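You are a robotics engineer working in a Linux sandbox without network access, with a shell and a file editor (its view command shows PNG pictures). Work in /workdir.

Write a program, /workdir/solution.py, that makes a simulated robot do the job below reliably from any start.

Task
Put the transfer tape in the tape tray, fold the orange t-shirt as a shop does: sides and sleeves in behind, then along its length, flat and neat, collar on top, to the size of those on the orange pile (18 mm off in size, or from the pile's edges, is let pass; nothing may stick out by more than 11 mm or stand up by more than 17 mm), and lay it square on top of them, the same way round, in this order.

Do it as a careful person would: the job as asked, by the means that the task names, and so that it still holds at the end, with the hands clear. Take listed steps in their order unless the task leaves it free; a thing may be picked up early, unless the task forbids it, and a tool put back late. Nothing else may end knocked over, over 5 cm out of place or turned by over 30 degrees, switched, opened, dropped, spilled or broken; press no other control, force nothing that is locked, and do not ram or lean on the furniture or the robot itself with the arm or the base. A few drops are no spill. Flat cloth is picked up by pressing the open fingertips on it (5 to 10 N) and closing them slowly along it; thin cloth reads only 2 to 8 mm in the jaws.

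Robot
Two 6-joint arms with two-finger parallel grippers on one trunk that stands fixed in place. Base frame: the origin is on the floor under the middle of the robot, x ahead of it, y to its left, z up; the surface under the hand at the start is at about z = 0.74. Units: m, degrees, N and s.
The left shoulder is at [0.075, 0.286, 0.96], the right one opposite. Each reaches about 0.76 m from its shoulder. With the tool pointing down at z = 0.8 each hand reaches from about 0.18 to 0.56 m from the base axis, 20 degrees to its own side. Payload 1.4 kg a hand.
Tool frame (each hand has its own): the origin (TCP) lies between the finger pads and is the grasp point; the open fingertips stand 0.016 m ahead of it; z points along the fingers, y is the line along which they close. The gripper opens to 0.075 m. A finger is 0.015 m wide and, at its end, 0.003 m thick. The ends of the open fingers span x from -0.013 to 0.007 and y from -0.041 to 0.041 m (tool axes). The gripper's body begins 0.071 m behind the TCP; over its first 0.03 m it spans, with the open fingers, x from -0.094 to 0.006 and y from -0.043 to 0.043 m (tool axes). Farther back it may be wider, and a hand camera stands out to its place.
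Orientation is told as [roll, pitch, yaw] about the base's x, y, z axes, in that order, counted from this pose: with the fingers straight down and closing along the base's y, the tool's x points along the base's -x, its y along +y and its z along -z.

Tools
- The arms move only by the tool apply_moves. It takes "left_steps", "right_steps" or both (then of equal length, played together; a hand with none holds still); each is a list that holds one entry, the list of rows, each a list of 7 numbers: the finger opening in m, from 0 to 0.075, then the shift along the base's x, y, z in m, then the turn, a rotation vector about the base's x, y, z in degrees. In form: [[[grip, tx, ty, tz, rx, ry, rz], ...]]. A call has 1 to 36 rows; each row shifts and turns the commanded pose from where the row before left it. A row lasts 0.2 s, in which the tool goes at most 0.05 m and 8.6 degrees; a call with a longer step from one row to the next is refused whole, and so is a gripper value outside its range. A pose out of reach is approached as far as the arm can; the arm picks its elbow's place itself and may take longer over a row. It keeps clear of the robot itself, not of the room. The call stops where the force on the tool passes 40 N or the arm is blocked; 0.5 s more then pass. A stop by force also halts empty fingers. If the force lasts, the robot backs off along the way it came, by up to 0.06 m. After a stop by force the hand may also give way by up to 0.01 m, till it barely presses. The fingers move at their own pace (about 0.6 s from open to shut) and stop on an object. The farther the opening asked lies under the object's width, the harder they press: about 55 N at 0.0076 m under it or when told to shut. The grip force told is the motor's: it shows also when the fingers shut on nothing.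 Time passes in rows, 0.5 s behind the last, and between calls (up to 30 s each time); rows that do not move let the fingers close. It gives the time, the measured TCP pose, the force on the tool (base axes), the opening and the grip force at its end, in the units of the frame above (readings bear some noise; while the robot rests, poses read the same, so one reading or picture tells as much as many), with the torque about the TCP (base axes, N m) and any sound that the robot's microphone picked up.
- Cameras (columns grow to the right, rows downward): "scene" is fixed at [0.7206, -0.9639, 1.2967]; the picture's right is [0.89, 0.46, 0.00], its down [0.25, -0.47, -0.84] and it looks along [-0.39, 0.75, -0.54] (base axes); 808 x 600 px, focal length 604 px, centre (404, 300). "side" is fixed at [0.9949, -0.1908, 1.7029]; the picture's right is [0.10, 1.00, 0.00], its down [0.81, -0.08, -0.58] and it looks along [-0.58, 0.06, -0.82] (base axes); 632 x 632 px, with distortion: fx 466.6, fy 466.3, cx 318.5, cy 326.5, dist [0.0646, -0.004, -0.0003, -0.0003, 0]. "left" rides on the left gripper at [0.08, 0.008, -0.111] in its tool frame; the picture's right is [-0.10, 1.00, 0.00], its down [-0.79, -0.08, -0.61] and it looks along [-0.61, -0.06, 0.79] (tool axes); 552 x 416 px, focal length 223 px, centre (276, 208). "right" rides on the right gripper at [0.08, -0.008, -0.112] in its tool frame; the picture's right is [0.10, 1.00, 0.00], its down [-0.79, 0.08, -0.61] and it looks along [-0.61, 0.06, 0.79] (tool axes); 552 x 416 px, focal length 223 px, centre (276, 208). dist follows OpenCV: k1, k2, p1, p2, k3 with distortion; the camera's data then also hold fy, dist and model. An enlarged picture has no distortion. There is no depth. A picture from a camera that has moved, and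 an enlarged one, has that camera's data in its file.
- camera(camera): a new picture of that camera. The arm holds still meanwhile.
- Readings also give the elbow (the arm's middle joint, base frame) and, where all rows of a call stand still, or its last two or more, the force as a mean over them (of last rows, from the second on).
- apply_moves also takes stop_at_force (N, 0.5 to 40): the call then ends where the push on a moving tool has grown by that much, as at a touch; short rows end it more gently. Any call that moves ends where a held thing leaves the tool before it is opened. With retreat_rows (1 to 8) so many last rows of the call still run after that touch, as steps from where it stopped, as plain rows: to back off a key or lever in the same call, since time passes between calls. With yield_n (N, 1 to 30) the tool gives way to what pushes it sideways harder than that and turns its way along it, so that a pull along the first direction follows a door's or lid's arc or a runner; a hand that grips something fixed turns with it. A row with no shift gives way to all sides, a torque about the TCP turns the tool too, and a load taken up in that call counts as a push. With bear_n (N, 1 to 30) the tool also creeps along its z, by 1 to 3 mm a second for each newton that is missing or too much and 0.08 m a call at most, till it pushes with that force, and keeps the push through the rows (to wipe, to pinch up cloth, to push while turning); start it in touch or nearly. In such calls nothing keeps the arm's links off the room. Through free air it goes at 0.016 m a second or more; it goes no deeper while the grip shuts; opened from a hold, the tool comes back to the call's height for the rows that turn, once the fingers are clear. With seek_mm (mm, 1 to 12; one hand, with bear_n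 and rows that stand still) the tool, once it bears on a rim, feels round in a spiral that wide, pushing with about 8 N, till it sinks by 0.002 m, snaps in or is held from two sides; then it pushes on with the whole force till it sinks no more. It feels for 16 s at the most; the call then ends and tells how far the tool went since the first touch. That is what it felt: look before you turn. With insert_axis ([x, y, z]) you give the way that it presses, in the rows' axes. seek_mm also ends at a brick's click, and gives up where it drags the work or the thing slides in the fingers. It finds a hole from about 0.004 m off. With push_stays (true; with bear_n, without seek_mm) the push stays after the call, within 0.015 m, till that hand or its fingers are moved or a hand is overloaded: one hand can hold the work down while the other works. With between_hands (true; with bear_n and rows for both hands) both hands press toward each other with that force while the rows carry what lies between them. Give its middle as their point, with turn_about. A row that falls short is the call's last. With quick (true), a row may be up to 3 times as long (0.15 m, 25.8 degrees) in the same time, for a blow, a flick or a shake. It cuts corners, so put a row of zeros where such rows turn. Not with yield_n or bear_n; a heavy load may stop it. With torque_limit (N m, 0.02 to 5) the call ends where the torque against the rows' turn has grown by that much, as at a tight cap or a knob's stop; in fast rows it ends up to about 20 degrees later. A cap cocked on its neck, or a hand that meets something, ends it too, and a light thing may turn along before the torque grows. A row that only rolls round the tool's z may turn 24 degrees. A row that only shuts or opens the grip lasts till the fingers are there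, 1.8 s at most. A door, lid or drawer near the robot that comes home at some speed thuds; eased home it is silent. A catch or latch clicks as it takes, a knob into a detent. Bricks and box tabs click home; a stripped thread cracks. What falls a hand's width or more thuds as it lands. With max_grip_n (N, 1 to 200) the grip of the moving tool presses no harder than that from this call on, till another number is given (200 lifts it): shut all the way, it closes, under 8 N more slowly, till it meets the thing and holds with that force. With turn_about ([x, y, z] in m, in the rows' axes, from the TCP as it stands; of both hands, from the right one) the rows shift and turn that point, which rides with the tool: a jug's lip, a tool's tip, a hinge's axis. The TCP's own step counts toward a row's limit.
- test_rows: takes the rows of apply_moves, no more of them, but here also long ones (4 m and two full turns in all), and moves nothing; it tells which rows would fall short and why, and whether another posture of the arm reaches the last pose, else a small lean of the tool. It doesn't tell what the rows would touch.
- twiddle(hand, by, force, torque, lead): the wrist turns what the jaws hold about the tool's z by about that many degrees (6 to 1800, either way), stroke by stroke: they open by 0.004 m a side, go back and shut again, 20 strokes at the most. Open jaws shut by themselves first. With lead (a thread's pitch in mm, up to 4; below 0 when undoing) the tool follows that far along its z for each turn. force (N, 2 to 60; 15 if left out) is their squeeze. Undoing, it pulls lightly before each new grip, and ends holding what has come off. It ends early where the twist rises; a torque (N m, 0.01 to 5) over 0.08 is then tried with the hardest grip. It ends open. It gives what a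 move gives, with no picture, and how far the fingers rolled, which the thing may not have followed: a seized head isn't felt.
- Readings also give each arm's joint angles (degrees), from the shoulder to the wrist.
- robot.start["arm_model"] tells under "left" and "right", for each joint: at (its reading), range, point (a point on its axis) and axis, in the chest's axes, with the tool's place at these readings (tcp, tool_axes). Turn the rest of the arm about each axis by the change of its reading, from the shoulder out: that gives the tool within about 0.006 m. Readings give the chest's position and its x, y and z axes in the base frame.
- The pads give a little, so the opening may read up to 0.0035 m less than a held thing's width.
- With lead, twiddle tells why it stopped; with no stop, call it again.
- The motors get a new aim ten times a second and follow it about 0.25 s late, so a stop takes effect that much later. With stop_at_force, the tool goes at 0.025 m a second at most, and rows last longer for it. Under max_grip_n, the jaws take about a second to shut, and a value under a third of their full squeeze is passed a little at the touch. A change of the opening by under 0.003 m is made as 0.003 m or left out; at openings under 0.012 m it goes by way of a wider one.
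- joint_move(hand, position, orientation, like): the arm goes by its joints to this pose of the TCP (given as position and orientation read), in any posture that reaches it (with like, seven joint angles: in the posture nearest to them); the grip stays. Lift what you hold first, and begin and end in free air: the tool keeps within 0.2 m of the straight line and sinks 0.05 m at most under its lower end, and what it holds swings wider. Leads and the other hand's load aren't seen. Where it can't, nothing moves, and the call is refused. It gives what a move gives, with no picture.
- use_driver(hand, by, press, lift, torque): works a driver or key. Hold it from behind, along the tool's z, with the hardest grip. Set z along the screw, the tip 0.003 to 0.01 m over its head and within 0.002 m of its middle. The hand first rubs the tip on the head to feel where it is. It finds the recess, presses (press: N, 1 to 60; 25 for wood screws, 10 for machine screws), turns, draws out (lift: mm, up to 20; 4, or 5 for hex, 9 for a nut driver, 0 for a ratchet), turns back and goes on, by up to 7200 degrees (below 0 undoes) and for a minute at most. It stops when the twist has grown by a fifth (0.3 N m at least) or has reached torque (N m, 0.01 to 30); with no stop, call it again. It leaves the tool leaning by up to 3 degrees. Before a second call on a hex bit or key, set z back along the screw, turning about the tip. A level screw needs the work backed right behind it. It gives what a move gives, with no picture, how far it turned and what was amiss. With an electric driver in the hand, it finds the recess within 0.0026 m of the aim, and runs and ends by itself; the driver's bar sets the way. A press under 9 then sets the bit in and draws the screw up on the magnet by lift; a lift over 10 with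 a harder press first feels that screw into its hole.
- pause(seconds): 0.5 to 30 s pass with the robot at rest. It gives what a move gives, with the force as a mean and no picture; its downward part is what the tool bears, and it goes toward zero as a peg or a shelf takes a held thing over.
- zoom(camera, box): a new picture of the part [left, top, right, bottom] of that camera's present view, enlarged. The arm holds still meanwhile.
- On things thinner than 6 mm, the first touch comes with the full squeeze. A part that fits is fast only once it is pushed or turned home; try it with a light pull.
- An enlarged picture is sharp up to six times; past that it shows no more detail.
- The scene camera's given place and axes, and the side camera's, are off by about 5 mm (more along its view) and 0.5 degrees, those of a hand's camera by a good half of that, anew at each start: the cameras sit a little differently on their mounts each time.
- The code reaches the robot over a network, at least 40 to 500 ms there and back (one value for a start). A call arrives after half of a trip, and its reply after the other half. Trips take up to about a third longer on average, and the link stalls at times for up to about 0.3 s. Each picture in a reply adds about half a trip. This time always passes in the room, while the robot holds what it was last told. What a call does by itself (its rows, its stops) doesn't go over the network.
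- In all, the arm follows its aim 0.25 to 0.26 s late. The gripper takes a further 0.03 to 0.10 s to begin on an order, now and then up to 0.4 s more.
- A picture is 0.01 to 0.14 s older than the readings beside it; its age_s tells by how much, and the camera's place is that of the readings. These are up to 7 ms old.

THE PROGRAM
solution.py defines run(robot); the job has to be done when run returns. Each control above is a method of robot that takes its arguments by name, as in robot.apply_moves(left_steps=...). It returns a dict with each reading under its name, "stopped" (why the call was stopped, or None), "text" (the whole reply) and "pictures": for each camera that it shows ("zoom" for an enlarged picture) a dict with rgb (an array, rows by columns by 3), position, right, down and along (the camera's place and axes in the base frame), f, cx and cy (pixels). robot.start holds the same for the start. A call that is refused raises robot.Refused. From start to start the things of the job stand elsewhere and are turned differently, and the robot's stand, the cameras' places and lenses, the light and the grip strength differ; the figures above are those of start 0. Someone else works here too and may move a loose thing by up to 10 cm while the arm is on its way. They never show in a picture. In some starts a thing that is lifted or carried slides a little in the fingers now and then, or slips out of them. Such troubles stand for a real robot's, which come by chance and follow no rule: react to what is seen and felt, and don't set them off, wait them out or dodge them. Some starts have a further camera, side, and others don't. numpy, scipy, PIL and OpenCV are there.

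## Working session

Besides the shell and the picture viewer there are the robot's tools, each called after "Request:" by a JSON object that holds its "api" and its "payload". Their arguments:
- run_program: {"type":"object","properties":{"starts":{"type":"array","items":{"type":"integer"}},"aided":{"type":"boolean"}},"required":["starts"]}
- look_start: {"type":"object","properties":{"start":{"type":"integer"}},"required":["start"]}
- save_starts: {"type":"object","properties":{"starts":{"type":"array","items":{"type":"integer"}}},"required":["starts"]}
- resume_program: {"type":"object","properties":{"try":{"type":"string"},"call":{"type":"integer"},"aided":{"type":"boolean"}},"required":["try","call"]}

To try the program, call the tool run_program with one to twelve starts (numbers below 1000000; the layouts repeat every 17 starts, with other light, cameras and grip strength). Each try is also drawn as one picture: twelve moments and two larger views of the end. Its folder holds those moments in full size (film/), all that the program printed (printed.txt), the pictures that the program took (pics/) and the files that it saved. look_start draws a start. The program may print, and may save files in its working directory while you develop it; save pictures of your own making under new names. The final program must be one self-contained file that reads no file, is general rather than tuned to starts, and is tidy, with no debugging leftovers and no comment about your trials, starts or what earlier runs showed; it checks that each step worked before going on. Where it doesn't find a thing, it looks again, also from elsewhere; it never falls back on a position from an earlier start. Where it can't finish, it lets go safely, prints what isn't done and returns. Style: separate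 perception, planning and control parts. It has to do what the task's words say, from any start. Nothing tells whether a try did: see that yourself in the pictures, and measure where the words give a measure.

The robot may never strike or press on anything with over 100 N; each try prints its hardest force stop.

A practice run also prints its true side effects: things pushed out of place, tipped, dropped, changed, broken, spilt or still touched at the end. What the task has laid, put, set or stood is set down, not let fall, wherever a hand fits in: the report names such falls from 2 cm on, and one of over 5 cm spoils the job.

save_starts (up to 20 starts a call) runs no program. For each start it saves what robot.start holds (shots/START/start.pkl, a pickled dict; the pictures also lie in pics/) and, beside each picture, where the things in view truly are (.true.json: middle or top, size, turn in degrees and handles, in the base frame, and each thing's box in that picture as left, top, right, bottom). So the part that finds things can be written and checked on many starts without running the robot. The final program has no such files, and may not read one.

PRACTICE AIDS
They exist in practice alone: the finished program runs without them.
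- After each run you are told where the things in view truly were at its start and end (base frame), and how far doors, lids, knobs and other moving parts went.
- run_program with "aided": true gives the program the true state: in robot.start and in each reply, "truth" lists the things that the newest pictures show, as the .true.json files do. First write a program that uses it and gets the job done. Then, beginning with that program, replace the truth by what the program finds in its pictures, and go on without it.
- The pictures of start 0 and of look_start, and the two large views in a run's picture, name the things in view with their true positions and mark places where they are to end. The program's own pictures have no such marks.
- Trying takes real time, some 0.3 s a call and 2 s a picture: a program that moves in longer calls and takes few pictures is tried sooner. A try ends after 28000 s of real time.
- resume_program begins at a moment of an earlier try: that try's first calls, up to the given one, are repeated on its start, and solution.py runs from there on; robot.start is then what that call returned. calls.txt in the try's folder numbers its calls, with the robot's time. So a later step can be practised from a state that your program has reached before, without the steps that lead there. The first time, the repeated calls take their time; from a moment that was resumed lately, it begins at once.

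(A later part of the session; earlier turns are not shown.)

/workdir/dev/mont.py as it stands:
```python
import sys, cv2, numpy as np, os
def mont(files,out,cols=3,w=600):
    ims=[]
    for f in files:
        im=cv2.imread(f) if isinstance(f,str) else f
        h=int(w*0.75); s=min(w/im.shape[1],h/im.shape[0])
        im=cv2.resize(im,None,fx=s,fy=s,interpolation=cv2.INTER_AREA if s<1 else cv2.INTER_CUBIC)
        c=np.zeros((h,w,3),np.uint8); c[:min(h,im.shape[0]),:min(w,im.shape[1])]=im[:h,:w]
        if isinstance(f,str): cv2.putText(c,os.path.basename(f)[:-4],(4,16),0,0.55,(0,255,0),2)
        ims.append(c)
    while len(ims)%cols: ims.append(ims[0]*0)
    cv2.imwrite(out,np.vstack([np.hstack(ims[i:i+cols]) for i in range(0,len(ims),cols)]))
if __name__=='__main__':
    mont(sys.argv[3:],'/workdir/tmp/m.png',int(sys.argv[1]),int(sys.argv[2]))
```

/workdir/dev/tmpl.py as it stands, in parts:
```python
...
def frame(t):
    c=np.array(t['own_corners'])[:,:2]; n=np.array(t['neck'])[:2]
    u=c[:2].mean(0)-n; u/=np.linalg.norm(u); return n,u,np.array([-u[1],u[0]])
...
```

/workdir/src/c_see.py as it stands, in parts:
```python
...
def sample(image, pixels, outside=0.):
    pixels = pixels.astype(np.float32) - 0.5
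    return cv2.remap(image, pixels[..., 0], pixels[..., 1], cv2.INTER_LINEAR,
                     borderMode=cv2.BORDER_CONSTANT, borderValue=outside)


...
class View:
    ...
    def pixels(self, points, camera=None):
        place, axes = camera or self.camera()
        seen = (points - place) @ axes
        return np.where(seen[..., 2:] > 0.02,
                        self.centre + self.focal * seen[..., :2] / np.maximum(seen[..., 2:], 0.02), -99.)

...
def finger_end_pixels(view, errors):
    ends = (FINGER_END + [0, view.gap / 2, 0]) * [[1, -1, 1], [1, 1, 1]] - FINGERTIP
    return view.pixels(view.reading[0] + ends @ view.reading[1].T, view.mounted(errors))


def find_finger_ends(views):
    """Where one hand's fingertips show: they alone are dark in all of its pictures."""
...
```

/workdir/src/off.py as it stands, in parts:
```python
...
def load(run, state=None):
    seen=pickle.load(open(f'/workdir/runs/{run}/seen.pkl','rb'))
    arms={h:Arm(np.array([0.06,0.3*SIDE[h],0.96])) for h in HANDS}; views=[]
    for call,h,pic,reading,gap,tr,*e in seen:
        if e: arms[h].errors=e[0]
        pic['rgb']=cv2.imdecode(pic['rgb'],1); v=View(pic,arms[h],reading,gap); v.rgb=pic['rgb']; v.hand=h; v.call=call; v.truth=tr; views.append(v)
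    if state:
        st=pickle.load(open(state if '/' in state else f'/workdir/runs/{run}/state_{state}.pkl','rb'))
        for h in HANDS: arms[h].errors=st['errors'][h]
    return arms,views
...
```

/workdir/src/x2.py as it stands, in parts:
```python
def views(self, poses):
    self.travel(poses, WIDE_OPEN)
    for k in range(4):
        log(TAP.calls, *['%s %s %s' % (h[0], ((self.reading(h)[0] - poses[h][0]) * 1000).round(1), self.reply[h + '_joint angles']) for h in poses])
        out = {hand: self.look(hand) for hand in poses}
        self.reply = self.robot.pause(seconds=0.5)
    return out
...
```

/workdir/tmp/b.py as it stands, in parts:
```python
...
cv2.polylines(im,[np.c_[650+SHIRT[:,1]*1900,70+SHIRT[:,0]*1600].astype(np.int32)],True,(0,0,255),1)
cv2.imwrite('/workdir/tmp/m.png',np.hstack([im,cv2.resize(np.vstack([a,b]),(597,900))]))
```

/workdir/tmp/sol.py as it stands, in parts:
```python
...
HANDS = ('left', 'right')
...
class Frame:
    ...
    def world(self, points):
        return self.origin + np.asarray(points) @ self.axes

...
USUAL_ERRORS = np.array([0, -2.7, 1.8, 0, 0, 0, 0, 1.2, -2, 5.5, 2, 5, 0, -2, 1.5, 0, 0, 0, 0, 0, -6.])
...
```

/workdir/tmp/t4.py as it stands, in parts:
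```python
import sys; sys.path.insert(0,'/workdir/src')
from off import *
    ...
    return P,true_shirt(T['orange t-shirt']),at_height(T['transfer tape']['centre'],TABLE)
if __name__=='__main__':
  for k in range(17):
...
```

Request:
{"api": "run_program", "payload": {"starts": [201,204,207,210,212,216], "aided": true}}

```text
start 201: the program ran to its end; ended at 226 s after 161 calls; force stops 0; side effects: none; picture: runs/024_start201/film.png
truly, at the start (base frame, m): transfer tape middle [0.665, -0.256, 0.75], turned 87.0 degrees; tape tray top [0.5, 0.5, 0.744], turned -90.0 degrees; orange t-shirt middle [0.412, 0.091, 0.742], its own corners (two of the hem, then the upper outer ends) [[0.681, -0.076, 0.742], [0.661, 0.288, 0.743], [0.27, 0.358, 0.743], [0.301, -0.19, 0.743]], the middle of its top edge [0.188, 0.079, 0.742], 100% lying open; folded orange t-shirt middle [0.313, -0.324, 0.771], turned -67.0 degrees; folded orange t-shirt middle [0.315, -0.329, 0.75], turned -70.0 degrees; tape tray middle [0.5, 0.5, 0.754], turned -90.0 degrees
truly, at the end (base frame, m): transfer tape middle [0.493, 0.496, 0.754], turned -177.0 degrees; tape tray top [0.5, 0.5, 0.744], turned -90.0 degrees; orange t-shirt middle [0.315, 0.121, 0.747], its own corners (two of the hem, then the upper outer ends) [[0.274, 0.381, 0.748], [0.335, 0.368, 0.764], [0.3, -0.003, 0.769], [0.362, 0.0, 0.758]], the middle of its top edge [0.332, -0.098, 0.742], 50% lying open; tape tray middle [0.5, 0.5, 0.754], turned -90.0 degrees; folded orange t-shirt middle [0.313, -0.324, 0.771], turned -67.0 degrees; folded orange t-shirt middle [0.315, -0.329, 0.75], turned -70.0 degrees
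truly, parts that move: blue mailer tuck flap turns from 90 (shut) to 0 (open) degrees: -0 at the start, -0 to -0 on the way, -0 at the end

start 204: the program ran to its end; ended at 251 s after 173 calls; force stops 0; side effects: none; picture: runs/024_start204/film.png
truly, at the start (base frame, m): transfer tape middle [0.602, -0.542, 0.75], turned -166.0 degrees; tape tray top [0.5, 0.3, 0.744], turned -90.0 degrees; orange t-shirt middle [0.42, -0.09, 0.742], its own corners (two of the hem, then the upper outer ends) [[0.691, -0.255, 0.742], [0.667, 0.109, 0.743], [0.276, 0.176, 0.743], [0.311, -0.372, 0.743]], the middle of its top edge [0.196, -0.104, 0.742], 100% lying open; folded orange t-shirt middle [0.277, -0.566, 0.771], turned -91.0 degrees; folded orange t-shirt middle [0.275, -0.576, 0.75], turned -94.0 degrees; tape tray middle [0.5, 0.3, 0.754], turned -90.0 degrees
truly, at the end (base frame, m): transfer tape middle [0.497, 0.296, 0.754], turned -65.0 degrees; tape tray top [0.5, 0.3, 0.744], turned -90.0 degrees; orange t-shirt middle [0.31, -0.107, 0.747], its own corners (two of the hem, then the upper outer ends) [[0.278, 0.148, 0.755], [0.336, 0.147, 0.766], [0.273, -0.224, 0.766], [0.369, -0.237, 0.746]], the middle of its top edge [0.329, -0.328, 0.742], 51% lying open; tape tray middle [0.5, 0.3, 0.754], turned -90.0 degrees; folded orange t-shirt middle [0.277, -0.566, 0.771], turned -91.0 degrees; folded orange t-shirt middle [0.275, -0.576, 0.75], turned -94.0 degrees

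start 207: the program ran to its end; ended at 349 s after 186 calls; force stops 0; side effects: none; picture: runs/024_start207/film.png
truly, at the start (base frame, m): transfer tape middle [0.529, -0.421, 0.75], turned -23.0 degrees; tape tray top [0.5, 0.45, 0.744], turned -90.0 degrees; orange t-shirt middle [0.429, 0.049, 0.742], its own corners (two of the hem, then the upper outer ends) [[0.678, -0.147, 0.742], [0.698, 0.217, 0.743], [0.318, 0.331, 0.743], [0.287, -0.217, 0.743]], the middle of its top edge [0.205, 0.062, 0.742], 100% lying open; folded orange t-shirt middle [0.318, -0.399, 0.771], turned -82.0 degrees; folded orange t-shirt middle [0.32, -0.402, 0.75], turned -85.0 degrees; tape tray middle [0.5, 0.45, 0.754], turned -90.0 degrees
truly, at the end (base frame, m): transfer tape middle [0.495, 0.449, 0.754], turned 90.0 degrees; tape tray top [0.5, 0.45, 0.744], turned -90.0 degrees; orange t-shirt middle [0.35, 0.036, 0.744], its own corners (two of the hem, then the upper outer ends) [[0.289, 0.303, 0.756], [0.475, 0.268, 0.742], [0.575, -0.11, 0.743], [0.359, -0.087, 0.748]], the middle of its top edge [0.302, -0.183, 0.742], 78% lying open; tape tray middle [0.5, 0.45, 0.754], turned -90.0 degrees; folded orange t-shirt middle [0.318, -0.399, 0.771], turned -82.0 degrees; mailer leaflet middle [0.821, 0.13, 0.873], turned 90.0 degrees; folded orange t-shirt middle [0.32, -0.402, 0.75], turned -85.0 degrees
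truly, parts that move: blue mailer tuck flap turns from 90 (shut) to 0 (open) degrees: -0 at the start, -0 to -0 on the way, -0 at the end

start 210: the program ran to its end; ended at 233 s after 162 calls; force stops 0; side effects: none; picture: runs/024_start210/film.png
truly, at the start (base frame, m): transfer tape middle [0.664, -0.461, 0.75], turned -137.0 degrees; tape tray top [0.55, 0.3, 0.744], turned -90.0 degrees; orange t-shirt middle [0.412, -0.116, 0.742], its own corners (two of the hem, then the upper outer ends) [[0.684, -0.28, 0.742], [0.658, 0.084, 0.743], [0.266, 0.149, 0.742], [0.305, -0.398, 0.743]], the middle of its top edge [0.188, -0.131, 0.742], 100% lying open; folded orange t-shirt middle [0.391, -0.541, 0.771], turned -69.0 degrees; folded orange t-shirt middle [0.394, -0.545, 0.75], turned -72.0 degrees; tape tray middle [0.55, 0.3, 0.754], turned -90.0 degrees
truly, at the end (base frame, m): transfer tape middle [0.545, 0.297, 0.754], turned -44.0 degrees; tape tray top [0.55, 0.3, 0.744], turned -90.0 degrees; orange t-shirt middle [0.311, -0.065, 0.747], its own corners (two of the hem, then the upper outer ends) [[0.272, 0.192, 0.758], [0.32, 0.186, 0.765], [0.279, -0.192, 0.766], [0.346, -0.185, 0.757]], the middle of its top edge [0.332, -0.285, 0.742], 51% lying open; tape tray middle [0.55, 0.3, 0.754], turned -90.0 degrees; folded orange t-shirt middle [0.391, -0.541, 0.771], turned -69.0 degrees; folded orange t-shirt middle [0.394, -0.545, 0.75], turned -72.0 degrees

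start 212: the program ran to its end; ended at 295 s after 167 calls; force stops 0; side effects: none; picture: runs/024_start212/film.png
truly, at the start (base frame, m): transfer tape middle [0.534, -0.359, 0.75], turned -86.0 degrees; tape tray top [0.55, 0.5, 0.744], turned -90.0 degrees; orange t-shirt middle [0.475, 0.08, 0.742], its own corners (two of the hem, then the upper outer ends) [[0.741, -0.094, 0.742], [0.728, 0.27, 0.743], [0.339, 0.35, 0.743], [0.357, -0.199, 0.743]], the middle of its top edge [0.251, 0.072, 0.742], 100% lying open; folded orange t-shirt middle [0.322, -0.356, 0.771], turned -84.0 degrees; folded orange t-shirt middle [0.324, -0.36, 0.75], turned -86.0 degrees
truly, at the end (base frame, m): transfer tape middle [0.54, 0.495, 0.754], turned 27.0 degrees; tape tray top [0.55, 0.5, 0.744], turned -90.0 degrees; orange t-shirt middle [0.319, 0.029, 0.747], its own corners (two of the hem, then the upper outer ends) [[0.277, 0.286, 0.748], [0.365, 0.281, 0.758], [0.301, -0.098, 0.764], [0.362, -0.09, 0.752]], the middle of its top edge [0.338, -0.189, 0.742], 52% lying open; folded orange t-shirt middle [0.322, -0.356, 0.771], turned -84.0 degrees; folded orange t-shirt middle [0.324, -0.36, 0.75], turned -86.0 degrees
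truly, parts that move: blue mailer tuck flap turns from 90 (shut) to 0 (open) degrees: -0 at the start, -0 to -0 on the way, -0 at the end

start 216: the program ran to its end; ended at 263 s after 160 calls; force stops 0; side effects: none; picture: runs/024_start216/film.png
truly, at the start (base frame, m): transfer tape middle [0.655, -0.387, 0.75], turned 60.0 degrees; tape tray top [0.55, 0.35, 0.744], turned -90.0 degrees; orange t-shirt middle [0.466, -0.048, 0.742], its own corners (two of the hem, then the upper outer ends) [[0.723, -0.234, 0.742], [0.728, 0.13, 0.743], [0.344, 0.228, 0.743], [0.335, -0.32, 0.743]], the middle of its top edge [0.242, -0.044, 0.742], 100% lying open; folded orange t-shirt middle [0.41, -0.479, 0.771], turned -91.0 degrees; folded orange t-shirt middle [0.408, -0.489, 0.75], turned -93.0 degrees
truly, at the end (base frame, m): transfer tape middle [0.542, 0.348, 0.754], turned 152.0 degrees; tape tray top [0.55, 0.35, 0.744], turned -90.0 degrees; orange t-shirt middle [0.319, -0.032, 0.747], its own corners (two of the hem, then the upper outer ends) [[0.27, 0.228, 0.754], [0.328, 0.21, 0.762], [0.304, -0.172, 0.768], [0.369, -0.157, 0.745]], the middle of its top edge [0.336, -0.25, 0.742], 53% lying open; tape tray middle [0.55, 0.35, 0.754], turned -90.0 degrees; folded orange t-shirt middle [0.41, -0.479, 0.771], turned -91.0 degrees; folded orange t-shirt middle [0.408, -0.489, 0.75], turned -93.0 degrees
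truly, parts that move: blue mailer tuck flap turns from 90 (shut) to 0 (open) degrees: -0 at the start, -0 to -0 on the way, -0 at the end
```

```bash
cd /workdir/runs; cat 024_start201/log.txt; echo; cat 024_start207/log.txt
```

```text
shirt [0.1862 0.0779 0.742 ] 3.2883723842825594 [0.5 0.7 0.3 0.6 0.6 0.8 0.7 0.7 1.  0.4 0.8 0.2 0.4 0.9 0.9 0.9 0.8 0.8] [[0.4, -2.4, 1.5, -0.3, 1.3, -0.9, 0.0, 1.0, -2.1, 5.7, 1.1, 4.8, 1.0, -3.1, -1.3, -0.2, 0.1, -0.3, -6.8, 1.9, -4.3], [-0.1, -3.2, 2.0, 0.0, -0.2, -0.8, 0.0, 1.3, -2.2, 5.5, 3.6, 4.5, -1.0, -3.9, 3.0, 0.0, -0.3, -0.1, -3.5, 0.4, -8.4]]
pile (array([ 0.3106, -0.3247,  0.742 ]), 22.56562689888557, (np.float64(0.22827666978009992), np.float64(0.20587802866327898), np.float64(0.774)))
== CHECKPOINT survey call 48 t=58 rt=47
tape [ 0.6626 -0.2562  0.74  ] tray [0.502 0.502 0.742]
   grip right [ 0.6668 -0.2559  0.7476] [ 0.5285  0.0384 -0.848 ] seen [ 0.6662 -0.2575  0.74  ]
   taken [ 0.6705 -0.2573  0.7476] 0.051
   down [0.4244 0.0022 0.7513] 0.051
tape [0.4262 0.0057 0.74  ] tray [0.5   0.502 0.742]
   grip left [0.4266 0.0054 0.7462] [ 0.0544 -0.0437 -0.9976] seen [ 0.4286 -0.0065  0.74  ]
   taken [ 0.4291 -0.0075  0.7471] 0.0512
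   down [0.5012 0.5032 0.7548] 0.0512
tape [0.4962 0.5    0.74  ] tray [0.502 0.502 0.742]
== CHECKPOINT put_tape_away call 101 t=123 rt=119
   spin (np.float64(0.027938413385275584), array([ 1.,  1.,  0., 11., 19.,  0.])) [0.4   0.12  0.742]
   over [-0.7 -0.   7.3] [-1.  -0.8  8.8]
   bear [ 0.3 -0.2  1.9] [-0.1  0.5 -1.3]
   slid [14.1  0.5  0.5] [2.  0.7 3.2]
   seen [ 0.4242 -0.1012  0.742 ] 93.00000000000003 0.8136423
spun [0.4077 0.1287 0.742 ] 90.90671570512808
== CHECKPOINT turn_across call 116 t=146 rt=179
   plan (np.float64(0.09662276750282972), array([ 4., 44.,  3., 27., 51.,  3.]))
   over [-0.1 -0.2  8.6] [-0.9 -1.   8.1]
   bear [ 1.8 -0.1  1. ] [0.8 0.1 2.7]
   shut [4.6 1.1 1.2] [2.3 0.9 2.7] [0.0028, 0.0035]
   lift [-1.4  0.2  3.8] [-1.4 -0.8  4.9] [0.0028, 0.0035]
   carried [-0.4 -0.6 -4.6] [-1.   2.2 -8.5] [0.0028, 0.0032]
   carried [ 5.5 -1.2  9.3] [ 3.6 -0.3 12.8] [0.0026, 0.003]
== CHECKPOINT fold_first_side call 127 t=175 rt=376
   seen [ 0.2995 -0.1055  0.742 ] 90.0 0.9287288
flipped [ 0.299  -0.1055  0.742 ] 89.14439209969117 near Line(point=array([0.25  , 0.1061]), normal=array([-0.0119,  0.9999])) hem [ 0.4823 -0.1836] sleeve [ 0.1059 -0.283 ]
   TRUTH  {'corners': [[100, -270, 1], [481, -181, 12], [472, 109, 8], [12, 84, 16]], 'own_corners': [[484, 52, 8], [482, -179, 2], [100, -270, 1], [97, -56, 9]], 'neck': [[5, -8, 2]]} 0.766
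   plan (np.float64(0.06786807464242983), array([ 0.,  0.,  0., 33.,  7.,  6.]))
   over [-0.1 -1.4  9.3] [ 0.8 -0.5  9.4]
   bear [0.3 0.7 0.7] [3.8 3.1 4.5]
   shut [3.5 1.7 0.2] [4.8 5.1 4.7] [0.0019, 0.0]
   lift [-4.   0.7  4. ] [0.1 1.8 6.6] [0.0019, 0.0]
   plan (np.float64(0.06398933810336516), array([ 0.,  0.,  0., 31.,  6.,  5.]))
   over [ 0.8 -0.3 10.1] [-0.4 -1.   8.3]
   bear [ 1.6 -1.2  0.7] [3.9 1.8 4.7]
   shut [1.7 0.8 0.6] [4.8 3.3 4.7] [0.0034, 0.002]
   lift [-2.8  0.7  4.6] [-0.4  0.5  6.5] [0.0032, 0.002]
   carried [ 4.2 -0.9  6.2] [1.6 1.6 3.2] [0.0032, 0.002]
== CHECKPOINT fold_second_side call 153 t=216 rt=507
   seen [ 0.3235 -0.1012  0.742 ] 92.82595805928847 0.84531546
strip [ 0.3237 -0.1015  0.742 ] 91.84527749692263 Line(point=array([0.25  , 0.0983]), normal=array([0.0243, 0.9997])) Line(point=array([ 0.25  , -0.0928]), normal=array([-0.0373, -0.9993]))
   TRUTH  {'corners': [[-15, -62, 2], [476, -99, 10], [477, 92, 9], [14, 84, 15]], 'own_corners': [[484, 34, 8], [469, -26, 24], [99, 20, 29], [100, -42, 18]], 'neck': [[3, -8, 2]]} 0.778
== CHECKPOINT see_strip call 161 t=225 rt=518

shirt [0.2031 0.0623 0.742 ] -3.1841438949659864 [0.3 0.6 0.3 0.7 1.  0.8 1.1 0.8 1.  0.8 0.7 0.6 1.1 1.8 1.  1.6 2.1 0.9] [[-0.9, -2.1, 1.1, -1.0, -2.9, -0.6, 0.0, 0.8, -1.5, 5.3, 1.9, 5.1, 1.1, -6.1, -0.6, 0.2, -0.2, 0.2, -10.8, -1.1, -4.6], [0.4, -2.5, 1.8, -0.4, 1.4, -2.5, 0.0, 1.6, -3.5, 2.2, -1.1, 7.1, 10.1, 2.5, -6.2, -0.8, -2.6, 3.3, -7.2, 1.4, -16.6]]
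pile (array([ 0.3138, -0.4015,  0.742 ]), 7.6653429395991, (np.float64(0.23707238962225852), np.float64(0.21294538701585072), np.float64(0.767)))
== CHECKPOINT survey call 46 t=71 rt=52
tape [ 0.5254 -0.422   0.74  ] tray [0.502 0.452 0.742]
   grip right [ 0.5259 -0.4221  0.7462] [ 0.0675 -0.0177 -0.9976] seen [ 0.5298 -0.4193  0.74  ]
   taken [ 0.5292 -0.4198  0.7424] 0.0498
   down [0.4214 0.0021 0.747 ] 0.0498
tape [0.4209 0.0114 0.74  ] tray [0.502 0.454 0.742]
   grip left [0.4209 0.0114 0.746 ] [ 0.  0. -1.] seen [ 0.426  -0.0001  0.74  ]
   taken [ 0.4253 -0.0004  0.7457] 0.049
   down [0.5027 0.4546 0.7535] 0.049
tape [0.4991 0.4536 0.74  ] tray [0.502 0.454 0.742]
== CHECKPOINT put_tape_away call 102 t=161 rt=146
   spin (np.float64(0.019154832473167183), array([ 7.,  9.,  0.,  7., 12.,  0.])) [0.4   0.03  0.742]
   over [ 0.9 -0.5 12. ] [-1.3 -0.6  8.9]
   bear [ 1.4 -0.6  3.9] [ 0.   1.2 -8.2]
   slid [11.1 -2.1 -0.2] [  1.1  -3.3 -12.6]
   seen [ 0.4    -0.1975  0.742 ] 90.0 0.7780679
spun [0.3982 0.0338 0.742 ] 88.83026591455241
== CHECKPOINT turn_across call 117 t=188 rt=220
   plan (np.float64(0.09476137621294844), array([ 4., 46.,  3., 15., 49.,  3.]))
   over [-0.9 -0.1  7.7] [-1.5 -0.6  5.6]
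   bear [ 0.4 -0.2  1.4] [ 0.2  0.2 -9.4]
   shut [2.7 0.3 1.3] [  0.   -0.5 -11.3] [0.0038, 0.0]
   lift [-1.8  1.3  3.7] [-4.9 -1.7 -0.1] [0.0038, 0.0]
   plan (np.float64(0.0), array([0., 0., 0., 0., 0., 0.]))
   over [0.3 0.8 8.5] [ 0.2 -1.5  8.8]
   bear [ 0.7 -0.5  1.3] [  0.4  -0.1 -10.7]
   shut [3.4 0.6 1.3] [  0.2  -0.1 -12.4] [0.0049, 0.0038]
   lift [-1.1  1.3  3.2] [-2.9 -1.3 -0.2] [0.0034, 0.0038]
   carried [-0.5 -1.9  1.1] [-4.7  2.1 21.4] [0.003, 0.0034]
   NOTE 135 ["right hand out of reach, approached as far as the arm can: row 1 (row 1: the arm can't take that pose from this posture; short by 0.024 m and 6.0 degrees)"]
   carried [397.7   0.7 357.2] [412.8   2.7 382.4] [0.003, 0.0034]
== CHECKPOINT fold_first_side call 138 t=242 rt=471
   seen [ 0.3012 -0.2015  0.742 ] 90.0 0.89697284
flipped [ 0.2982 -0.201   0.742 ] 89.78811688356718 near Line(point=array([0.25  , 0.1098]), normal=array([-0.0405,  0.9992])) hem [ 0.4828 -0.1828] sleeve [ 0.1004 -0.2855]
   TRUTH  {'corners': [[96, -274, 3], [482, -181, 2], [475, 113, 8], [9, 86, 8]], 'own_corners': [[484, 60, 9], [482, -181, 2], [96, -274, 3], [102, -54, 8]], 'neck': [[2, -8, 2]]} 0.761
   plan (np.float64(0.07066886828338559), array([ 0.,  0.,  0., 20.,  1.,  3.]))
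   over [-0.2  0.1  9.6] [ 0.1 -0.4  8.6]
   bear [ 1.1 -0.1  0.7] [ 1.4  0.1 -8.1]
   shut [1.6 0.6 0.7] [ -0.1  -0.8 -10.3] [0.0019, 0.0]
   lift [-3.2  2.   5.2] [-2.5 -2.1  3.8] [0.0019, 0.0]
   plan (np.float64(0.06022211759759699), array([ 0.,  0.,  0., 17.,  1.,  2.]))
   over [-0.   0.2  9. ] [ 0.8 -0.2  9.3]
   bear [ 1.7 -0.4  0.6] [ 1.5  0.8 -4.4]
   shut [2.6 0.9 0.8] [ 0.8  0.5 -9.4] [0.003, 0.0]
   lift [-2.3  0.8  5.2] [-2.  -0.9  3. ] [0.003, 0.0]
   plan (np.float64(0.048641286359452085), array([ 0.,  0.,  0., 14.,  0.,  1.]))
   over [ 0.7 -1.6  9.2] [ 1.2  0.8 10.5]
   bear [ 0.2 -1.3  0.6] [ 3.2  1.5 -5.8]
   shut [ 3.3 -0.1  1. ] [ 2.8  1.6 -7.3] [0.003, 0.0]
   lift [-3.1  0.5  3.8] [-2.  -0.5  1.8] [0.003, 0.0]
   plan (np.float64(0.036517338779407105), array([ 0.,  0.,  0., 11.,  0.,  0.]))
   over [-1.2  0.5  8.8] [-1.6 -1.2  8.5]
   bear [1.1 0.7 0.6] [-1.  -1.3 -8.3]
   shut [4.4 0.4 0.7] [ -0.7  -0.8 -11.3] [0.0053, 0.0]
   lift [-1.5  0.8  5.3] [-4.2 -2.8  0.5] [0.0038, 0.0]
Traceback (most recent call last):
  File "solution.py", line 1201, in run
    try: main(robot)
         ~~~~^^^^^^^
  File "solution.py", line 1207, in main
    getattr(job, step)(); checkpoint(job, step)
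    ~~~~~~~~~~~~~~~~~~^^
  File "solution.py", line 1111, in fold_second_side
    paths = self.take(plan, 0.025)
  File "solution.py", line 1061, in take
    raise Trouble('the cloth cannot be pinched up')
<run_path>.Trouble: the cloth cannot be pinched up
```

```bash
cd /workdir/runs; for s in 204 210 212 216; do echo "--- $s"; grep -v "^shirt\|^pile\|grip \|taken\|down\|^tape" 024_start$s/log.txt | cut -c1-260 | tail -n +3; done
```

```text
--- 204
   travel held up 0.16141744258971796
   NOTE 82 ['left hand out of reach, approached as far as the arm can: row 2 (row 2: joint 4 at its end (1 is at the shoulder); short by 0.011 m and 1.0 degrees)']
   travel held up 0.24073037525982138
== CHECKPOINT put_tape_away call 112 t=148 rt=176
   spin (np.float64(0.021368180597947095), array([ 8., 14.,  0.,  4.,  6.,  0.])) [ 0.4   -0.1    0.742]
   over [ 1.4 -1.6 13.6] [1.1 0.9 9. ]
   bear [-0.7 -0.4  1.4] [ 2.4  0.9 -1.5]
   slid [ 7.8 -4.   0.8] [-1.6 -3.6  1.3]
   seen [ 0.404  -0.3335  0.742 ] 90.00000000000001 0.83429325
spun [ 0.4046 -0.1014  0.742 ] 91.14770124710329
== CHECKPOINT turn_across call 127 t=171 rt=242
   plan (np.float64(0.09474779566048808), array([17., 49.,  3.,  3., 45.,  3.]))
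   over [-3.  -0.1  7.2] [-0.4  0.2  9.5]
   bear [-1.   0.3 -1.1] [1.5 0.8 0.3]
   shut [ 0.3  1.2 -1.3] [3.2 0.2 0.5] [0.0029, 0.0036]
   lift [-4.8  2.   1. ] [-1.6 -0.7  3.5] [0.0029, 0.0036]
   carried [-0.  -2.8  4.1] [ 0.7  5.9 -3.3] [0.0029, 0.0034]
   carried [8.  0.7 3.7] [ 5.2 -2.9  8.4] [0.0027, 0.0032]
== CHECKPOINT fold_first_side call 138 t=195 rt=380
   seen [ 0.2997 -0.3375  0.742 ] 90.0 0.9152302
flipped [ 0.3008 -0.3336  0.742 ] 90.06070317416211 near Line(point=array([0.25  , 0.1088]), normal=array([0.0064, 1.    ])) hem [ 0.4808 -0.1832] sleeve [ 0.1031 -0.2898]
   TRUTH  {'corners': [[101, -275, 1], [482, -184, 2], [478, 102, 12], [13, 92, 10]], 'own_corners': [[479, 35, 14], [482, -184, 2], [101, -275, 1], [92, -51, 8]], 'neck': [[3, -10, 2]]} 0.763
   plan (np.float64(0.0), array([0., 0., 0., 0., 0., 0.]))
   over [ 1.3 -0.7 10. ] [-0.4 -0.3  8.9]
   bear [ 1.1 -0.8 -1.2] [ 0.6 -0.2  1. ]
   shut [ 0.2 -0.7 -1.4] [ 2.  -0.7  0.8] [0.002, 0.0]
   lift [-1.4  0.6  1.9] [-2.9 -1.5  4.1] [0.002, 0.0]
   plan (np.float64(0.0), array([0., 0., 0., 0., 0., 0.]))
   over [-0.7 -0.1  9.9] [ 0.7 -1.  11.3]
   bear [-0.6 -0.1 -1.2] [ 1.2 -1.7  1. ]
   shut [ 0.3  0.1 -1.1] [ 2.2 -1.3  0.9] [0.0041, 0.002]
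   lift [-4.   1.4  1.5] [-3.2 -2.8  3.9] [0.004, 0.002]
   carried [ 4.  -1.6  8.5] [ 4.7 -0.1  5.9] [0.004, 0.002]
== CHECKPOINT fold_second_side call 165 t=242 rt=538
   seen [ 0.319  -0.3332  0.742 ] 92.69125847773222 0.86459816
strip [ 0.3132 -0.3302  0.742 ] 90.79305405099247 Line(point=array([0.25  , 0.0998]), normal=array([0.0029, 1.    ])) Line(point=array([ 0.25  , -0.0972]), normal=array([ 0.0004, -1.    ]))
   TRUTH  {'corners': [[5, -93, 13], [481, -97, 7], [477, 96, 10], [13, 86, 9]], 'own_corners': [[479, 29, 15], [477, -29, 26], [107, 39, 26], [92, -57, 6]], 'neck': [[2, -16, 2]]} 0.777
== CHECKPOINT see_strip call 173 t=251 rt=547
--- 210
   spin (np.float64(0.022758003166090113), array([ 9., 15.,  0.,  4.,  7.,  0.])) [ 0.4   -0.06   0.742]
   over [-1.8 -1.1  8.3] [ 1.1 -0.3 10.1]
   bear [ 1.6 -1.2  3.4] [ 1.9 -0.2  0.6]
   slid [ 9.4 -4.2 -0.5] [ 0.4 -4.2  1.4]
   seen [ 0.4162 -0.2972  0.742 ] 93.00000000000003 0.82603824
spun [ 0.4045 -0.0653  0.742 ] 93.38747645465682
== CHECKPOINT turn_across call 118 t=157 rt=185
   plan (np.float64(0.095348974976317), array([13., 48.,  3.,  6., 46.,  3.]))
   over [-0.4  0.2 11.6] [ 0.5  0.  10. ]
   bear [-0.9 -0.5 -0.7] [ 1.1 -0.4 -0.2]
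   shut [ 0.4  0.1 -0.6] [ 1.8  0.  -0.3] [0.0043, 0.0036]
   lift [-3.5  1.3  2.2] [-2.1 -1.6  2.6] [0.004, 0.0036]
   carried [ 0.4 -1.6 -2.6] [ 0.6  2.8 -3.3] [0.004, 0.0033]
   carried [ 4.7 -1.2  8.2] [5.8 0.  9. ] [0.004, 0.0033]
== CHECKPOINT fold_first_side call 127 t=181 rt=309
   seen [ 0.2959 -0.2975  0.742 ] 90.0 0.9179953
flipped [ 0.307  -0.2951  0.742 ] 91.67980669854462 near Line(point=array([0.25  , 0.1103]), normal=array([0.0141, 0.9999])) hem [ 0.479 -0.184] sleeve [ 0.1018 -0.29  ]
   TRUTH  {'corners': [[97, -278, 1], [480, -184, 2], [478, 108, 9], [12, 96, 7]], 'own_corners': [[480, 47, 19], [480, -184, 2], [97, -278, 1], [96, -46, 12]], 'neck': [[1, -8, 2]]} 0.763
   plan (np.float64(0.06465417382822691), array([ 0.,  0.,  0., 11.,  0.,  0.]))
   over [-0.6  0.6  7.9] [-0.3 -0.1  8.6]
   bear [ 0.1  0.4 -1.2] [1.1 0.1 1.2]
   shut [ 0.2  0.6 -1.3] [1.3 0.4 1.3] [0.0023, 0.0]
   lift [-3.6  2.4  4.3] [-2.4  0.2  4.3] [0.0023, 0.0]
   plan (np.float64(0.03195487518647955), array([0., 0., 0., 6., 0., 0.]))
   over [-0.2  0.8  9.2] [ 0.8 -0.6  9.4]
   bear [ 1.3  0.2 -1.3] [ 2.6 -1.6  0.1]
   shut [ 2.1  0.3 -1.2] [ 2.5 -0.5  0.7] [0.0033, 0.0017]
   lift [-1.   2.   3.7] [-2.2 -2.5  2.9] [0.0033, 0.0017]
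   carried [ 2.6 -2.8  6.6] [3.6 5.  6.4] [0.0033, 0.0017]
== CHECKPOINT fold_second_side call 154 t=224 rt=454
   seen [ 0.3033 -0.2893  0.742 ] 87.87138771931532 0.8341996
strip [ 0.3178 -0.287   0.742 ] 90.31235673646766 Line(point=array([0.25  , 0.1027]), normal=array([-0.0015,  1.    ])) Line(point=array([ 0.25, -0.09]), normal=array([ 0.0172, -0.9999]))
   TRUTH  {'corners': [[0, -88, 6], [481, -82, 11], [479, 103, 7], [12, 90, 8]], 'own_corners': [[479, 43, 18], [473, -5, 25], [95, 38, 26], [102, -29, 17]], 'neck': [[2, -14, 2]]} 0.776
== CHECKPOINT see_strip call 162 t=233 rt=467
--- 212
   spin (np.float64(0.025263844604439534), array([ 9., 15.,  1.,  8., 13.,  0.])) [0.4   0.04  0.742]
   over [-1.1 -1.4  9.1] [-0.  -0.5  9.4]
   bear [ 2.1 -1.7  4.6] [-0.1 -0.2 -1.7]
   slid [12.7 -4.1  0.9] [ 0.9 -4.8  0.7]
   seen [ 0.3878 -0.1812  0.742 ] 86.99999999999997 0.73740184
spun [0.3957 0.052  0.742 ] 85.85483991619822
== CHECKPOINT turn_across call 121 t=193 rt=261
   plan (np.float64(0.09689073902718892), array([ 2., 45.,  4., 17., 49.,  4.]))
   over [-2.1 -1.   6.7] [ 1.6  0.7 10.8]
   bear [ 0.1 -0.1  1.7] [ 3.1  1.1 -2. ]
   shut [2.1 0.3 1.5] [ 3.5  1.1 -1.9] [0.0027, 0.0034]
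   lift [-2.4  0.7  4. ] [ 0.1 -1.6  1.6] [0.0027, 0.0034]
   carried [ 1.  -5.7 -3.4] [-1.8  4.5 -3.7] [0.0023, 0.0034]
   carried [2.8 4.2 8.6] [ 8.7 -1.9  9.8] [0.0023, 0.0034]
== CHECKPOINT fold_first_side call 132 t=225 rt=411
   seen [ 0.3039 -0.1975  0.742 ] 90.0 0.9029691
flipped [ 0.3122 -0.198   0.742 ] 91.27955736783734 near Line(point=array([0.25  , 0.1062]), normal=array([0.0112, 0.9999])) hem [ 0.481  -0.1726] sleeve [ 0.1022 -0.2876]
   TRUTH  {'corners': [[99, -273, 1], [480, -171, 2], [474, 104, 9], [24, 108, 12]], 'own_corners': [[485, 40, 8], [479, -160, 2], [99, -273, 1], [99, -37, 8]], 'neck': [[6, -4, 2]]} 0.762
   plan (np.float64(0.08178913527728815), array([ 0.,  0.,  0., 27.,  4.,  6.]))
   over [ 0.1 -1.   9.4] [ 0.7 -0.8  8.4]
   bear [ 1.3 -0.1  0.4] [3.3 0.8 2.3]
   shut [0.9 0.7 0.6] [4.4 2.6 1.8] [0.0023, 0.0015]
   lift [-3.9  0.9  5.4] [-1.2  2.2  7.7] [0.0019, 0.0015]
   plan (np.float64(0.0753830032549363), array([ 0.,  0.,  0., 24.,  3.,  4.]))
   over [ 1.4  0.2 10. ] [-0.1  0.7  8.4]
   bear [ 2.3 -0.1  0.6] [1.  0.8 1.4]
   shut [2.6 0.5 0.7] [1.6 1.8 1.8] [0.003, 0.0023]
   lift [-1.3  1.1  4.8] [-3.2 -0.7  6.7] [0.003, 0.0023]
   carried [ 4.8 -1.3  7.4] [3.8 2.4 2.6] [0.003, 0.0023]
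== CHECKPOINT fold_second_side call 159 t=283 rt=599
   seen [ 0.3226 -0.1895  0.742 ] 90.6355359005766 0.885721
strip [ 0.3211 -0.1943  0.742 ] 90.52508169437041 Line(point=array([0.25  , 0.1019]), normal=array([0.0017, 1.    ])) Line(point=array([ 0.25  , -0.1003]), normal=array([-0.0061, -1.    ]))
   TRUTH  {'corners': [[8, -95, 12], [482, -92, 3], [472, 102, 9], [19, 95, 11]], 'own_corners': [[481, 40, 8], [475, -48, 18], [96, 19, 24], [104, -42, 12]], 'neck': [[5, -17, 2]]} 0.776
== CHECKPOINT see_strip call 167 t=294 rt=608
--- 216
   spin (np.float64(0.034555220858101254), array([14., 21.,  1.,  6.,  9.,  0.])) [ 0.4   -0.02   0.742]
   over [-0.8  0.6  8.5] [1.2 1.  9.3]
   bear [ 2.3 -0.8  3.4] [ 3.9  1.7 -1.3]
   slid [11.8 -5.   0.1] [ 1.3 -2.3  2. ]
   seen [ 0.408  -0.2535  0.742 ] 90.0 0.8320542
spun [ 0.4066 -0.0202  0.742 ] 90.49227079765627
== CHECKPOINT turn_across call 114 t=166 rt=217
   plan (np.float64(0.09332272767148542), array([ 9., 47.,  3., 10., 47.,  3.]))
   over [-1.8 -0.7  9.8] [-0.4 -0.8  9.9]
   bear [ 0.7 -0.3 -1.8] [1.5 0.4 0.2]
   shut [ 3.   0.5 -1.8] [2.4 0.3 0.2] [0.0043, 0.0038]
   lift [-4.3  1.4  2. ] [-2.4 -0.6  2.7] [0.0043, 0.0038]
   carried [ 2.4 -1.  -5.3] [-1.   0.9 -4.7] [0.0041, 0.0034]
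   carried [ 7.3 -1.3 11.9] [ 7.2 -0.2 12.5] [0.004, 0.0032]
== CHECKPOINT fold_first_side call 125 t=193 rt=346
   seen [ 0.3086 -0.2575  0.742 ] 90.0 0.896676
flipped [ 0.3089 -0.2562  0.742 ] 89.48738911801362 near Line(point=array([0.25  , 0.1136]), normal=array([-0.0349,  0.9994])) hem [ 0.4796 -0.1834] sleeve [ 0.1025 -0.287 ]
   TRUTH  {'corners': [[98, -276, 3], [481, -182, 2], [478, 114, 14], [14, 95, 12]], 'own_corners': [[483, 58, 11], [481, -182, 2], [98, -276, 3], [96, -41, 6]], 'neck': [[2, -6, 2]]} 0.764
   plan (np.float64(0.08748127252561355), array([ 0.,  0.,  0., 18.,  1.,  3.]))
   over [1.6 1.  8.9] [-2.3 -0.7  5.7]
   bear [ 3.5 -0.  -1.9] [-0.1  0.1  3.4]
   shut [ 5.5  1.2 -2.2] [1.2 1.5 3.6] [0.0032, 0.0]
   lift [-0.3  3.1  2.7] [-4.5 -0.2  5.5] [0.002, 0.0]
   plan (np.float64(0.07030838834365394), array([ 0.,  0.,  0., 14.,  0.,  1.]))
   over [-1.   0.9  9.5] [-0.1 -0.6  9.7]
   bear [ 0.4 -0.3 -2. ] [1.3 0.6 3. ]
   shut [ 1.   0.5 -2.1] [1.3 0.8 2.8] [0.0029, 0.002]
   lift [-4.3  2.3  2.9] [-1.6 -0.6  7.4] [0.0029, 0.002]
   carried [ 4.2 -2.8  6.4] [3.3 5.  4.8] [0.0029, 0.002]
== CHECKPOINT fold_second_side call 152 t=254 rt=541
   seen [ 0.3221 -0.2534  0.742 ] 91.48808886172537 0.88343847
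strip [ 0.3243 -0.2519  0.742 ] 91.52096852304439 Line(point=array([0.25 , 0.102]), normal=array([0.0133, 0.9999])) Line(point=array([ 0.25  , -0.0999]), normal=array([ 0.0093, -1.    ]))
   TRUTH  {'corners': [[1, -96, 3], [477, -91, 10], [479, 99, 12], [15, 89, 12]], 'own_corners': [[481, 42, 14], [462, -16, 22], [80, 18, 28], [94, -47, 5]], 'neck': [[2, -12, 2]]} 0.774
== CHECKPOINT see_strip call 160 t=262 rt=549
```

```bash
cd /workdir/tmp; cat > show.py <<'EOF'
import sys; sys.path.insert(0,'/workdir/src')
from off import *
def ortho(v,frame,box,z=0.75,cell=0.0009):
    G=np.dstack(np.meshgrid(np.arange(box[0],box[1],cell),np.arange(box[2],box[3],cell))); P=frame.world(G*[1,-1]); P[...,2]=z
    return sample(v.rgb[:,:,::-1].copy(),v.pixels(P))
if __name__=='__main__':
    # usage: show.py runprefix idx idx ...
    rows=[]
    for run in sorted(glob.glob('/workdir/runs/'+sys.argv[1]+'*')):
        seen=pickle.load(open(run+'/seen.pkl','rb'))
        ims=[cv2.imdecode(seen[int(i)][2]['rgb'],1)[:330,:,::-1].copy() for i in sys.argv[2:]]
        cv2.putText(ims[0],run.split('/')[-1],(5,20),0,0.6,(0,255,0),2); rows.append(np.hstack(ims))
    cv2.imwrite('/workdir/tmp/m.png',np.vstack(rows))
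EOF
python3 show.py 024 -4 -3 -2 -1
```

```text
(no output)
```

View /workdir/tmp/m.png

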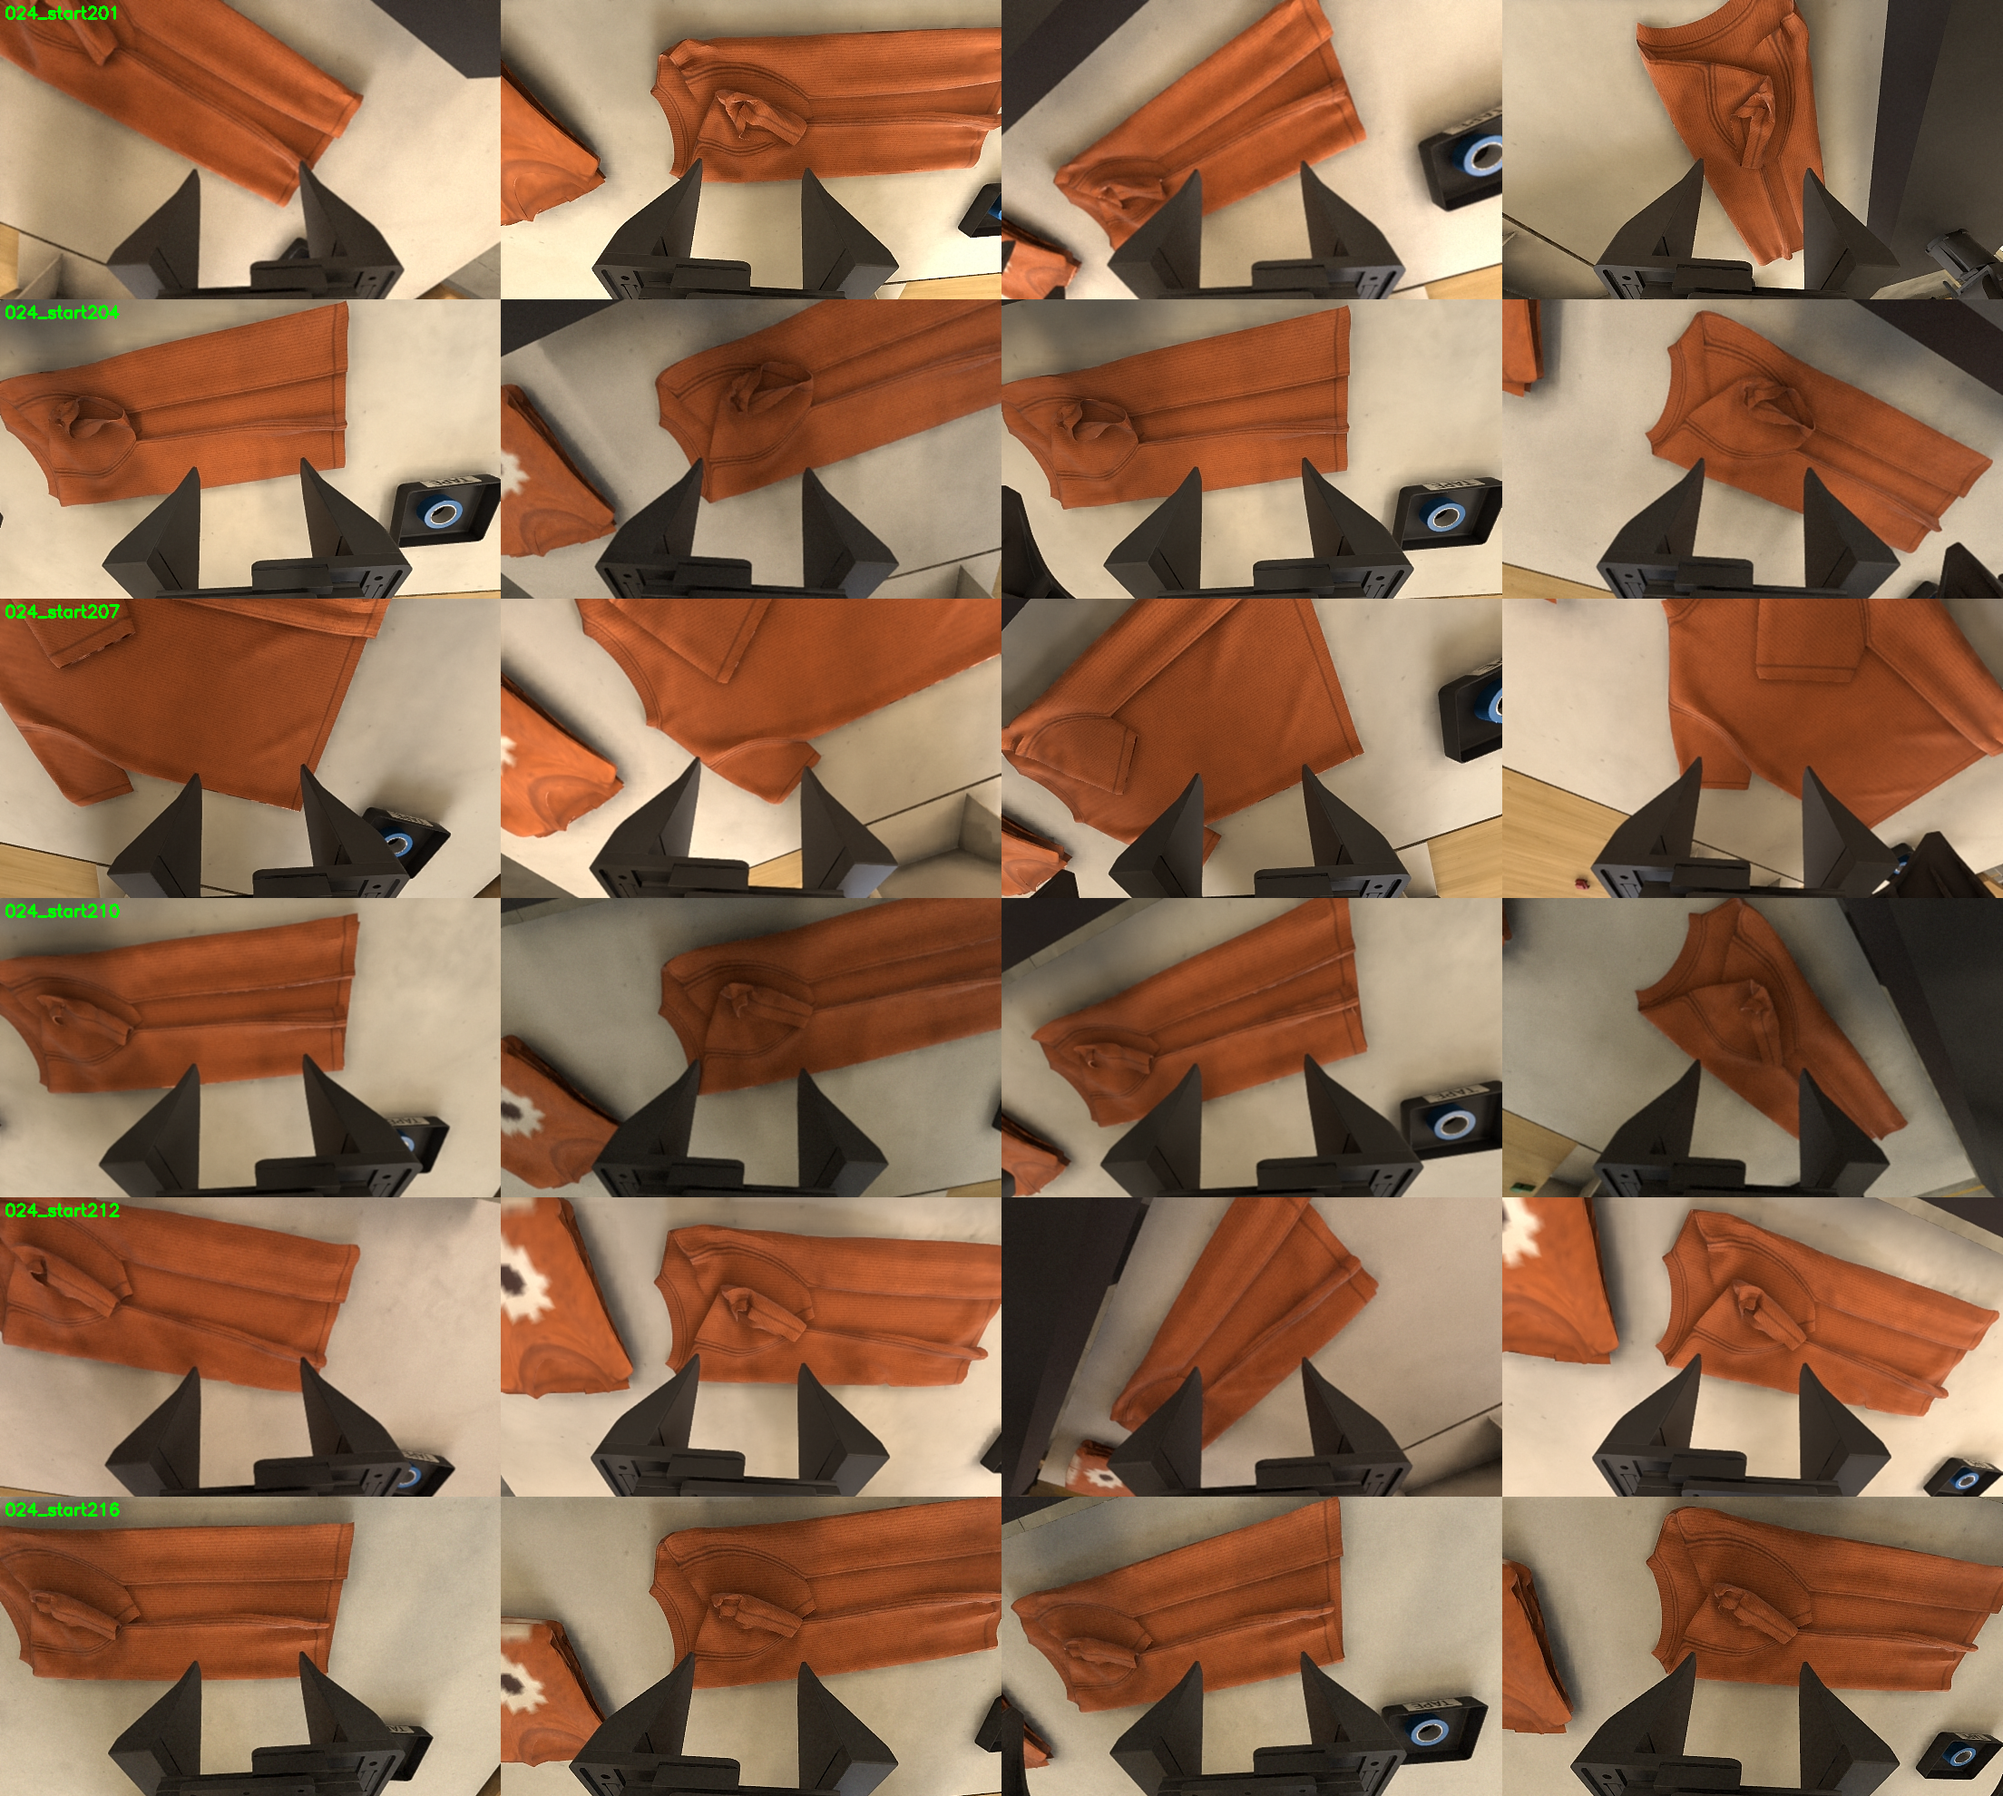

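```bash
cd /workdir/tmp; cat > t5.py <<'EOF'
import sys; sys.path.insert(0,'/workdir/src')
from off import *
np.set_printoptions(precision=1,linewidth=250)
ims=[]
for run in sorted(glob.glob('/workdir/runs/024_*')):
    run=run.split('/')[-1]; arms,views=load(run)
    for h in HANDS:
        V=[v for v in views[:18] if v.hand==h]; e=find_finger_ends(V); x=finger_end_pixels(V[0],USUAL_ERRORS); print(run,h,V[0].gap,(e-x).ravel())
        if '207' in run or '212' in run:
            b=np.max([v.rgb for v in V],0)[:,:,::-1][130:260,170:390]; b=cv2.resize(b,None,fx=4,fy=4)
            for p in e: cv2.circle(b,tuple(int(4*q) for q in p-[170,130]),3,(0,255,0),-1)
            ims.append(b)
cv2.imwrite('m.png',np.vstack([np.hstack(ims[:2]),np.hstack(ims[2:])]))
EOF
python3 t5.py
```

```text
024_start201 left 0.075 [ 0.1  1.  -3.   1.5]
024_start201 right 0.075 [2.3 2.5 2.6 2.8]
024_start204 left 0.0751 [-1.9 -0.5 -2.5 -0.5]
024_start204 right 0.0751 [1.4 1.5 1.2 2. ]
024_start207 left 0.0749 [-0.5  7.5 -2.6  7.5]
024_start207 right 0.0749 [ -0.5   0.8 -17.3 -16. ]
024_start210 left 0.0749 [-1.2 -4.8  2.  -4.5]
024_start210 right 0.0749 [ 0.2  4.5 -1.   4.2]
024_start212 left 0.0749 [-1.3  1.2 -3.1  1. ]
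024_start212 right 0.0749 [-2.2 -0.8 -2.6 -0.5]
024_start216 left 0.0751 [ 1.7 -3.8 -2.4 -4.2]
024_start216 right 0.0751 [-6.  -0.8 -1.4 -0.2]
```

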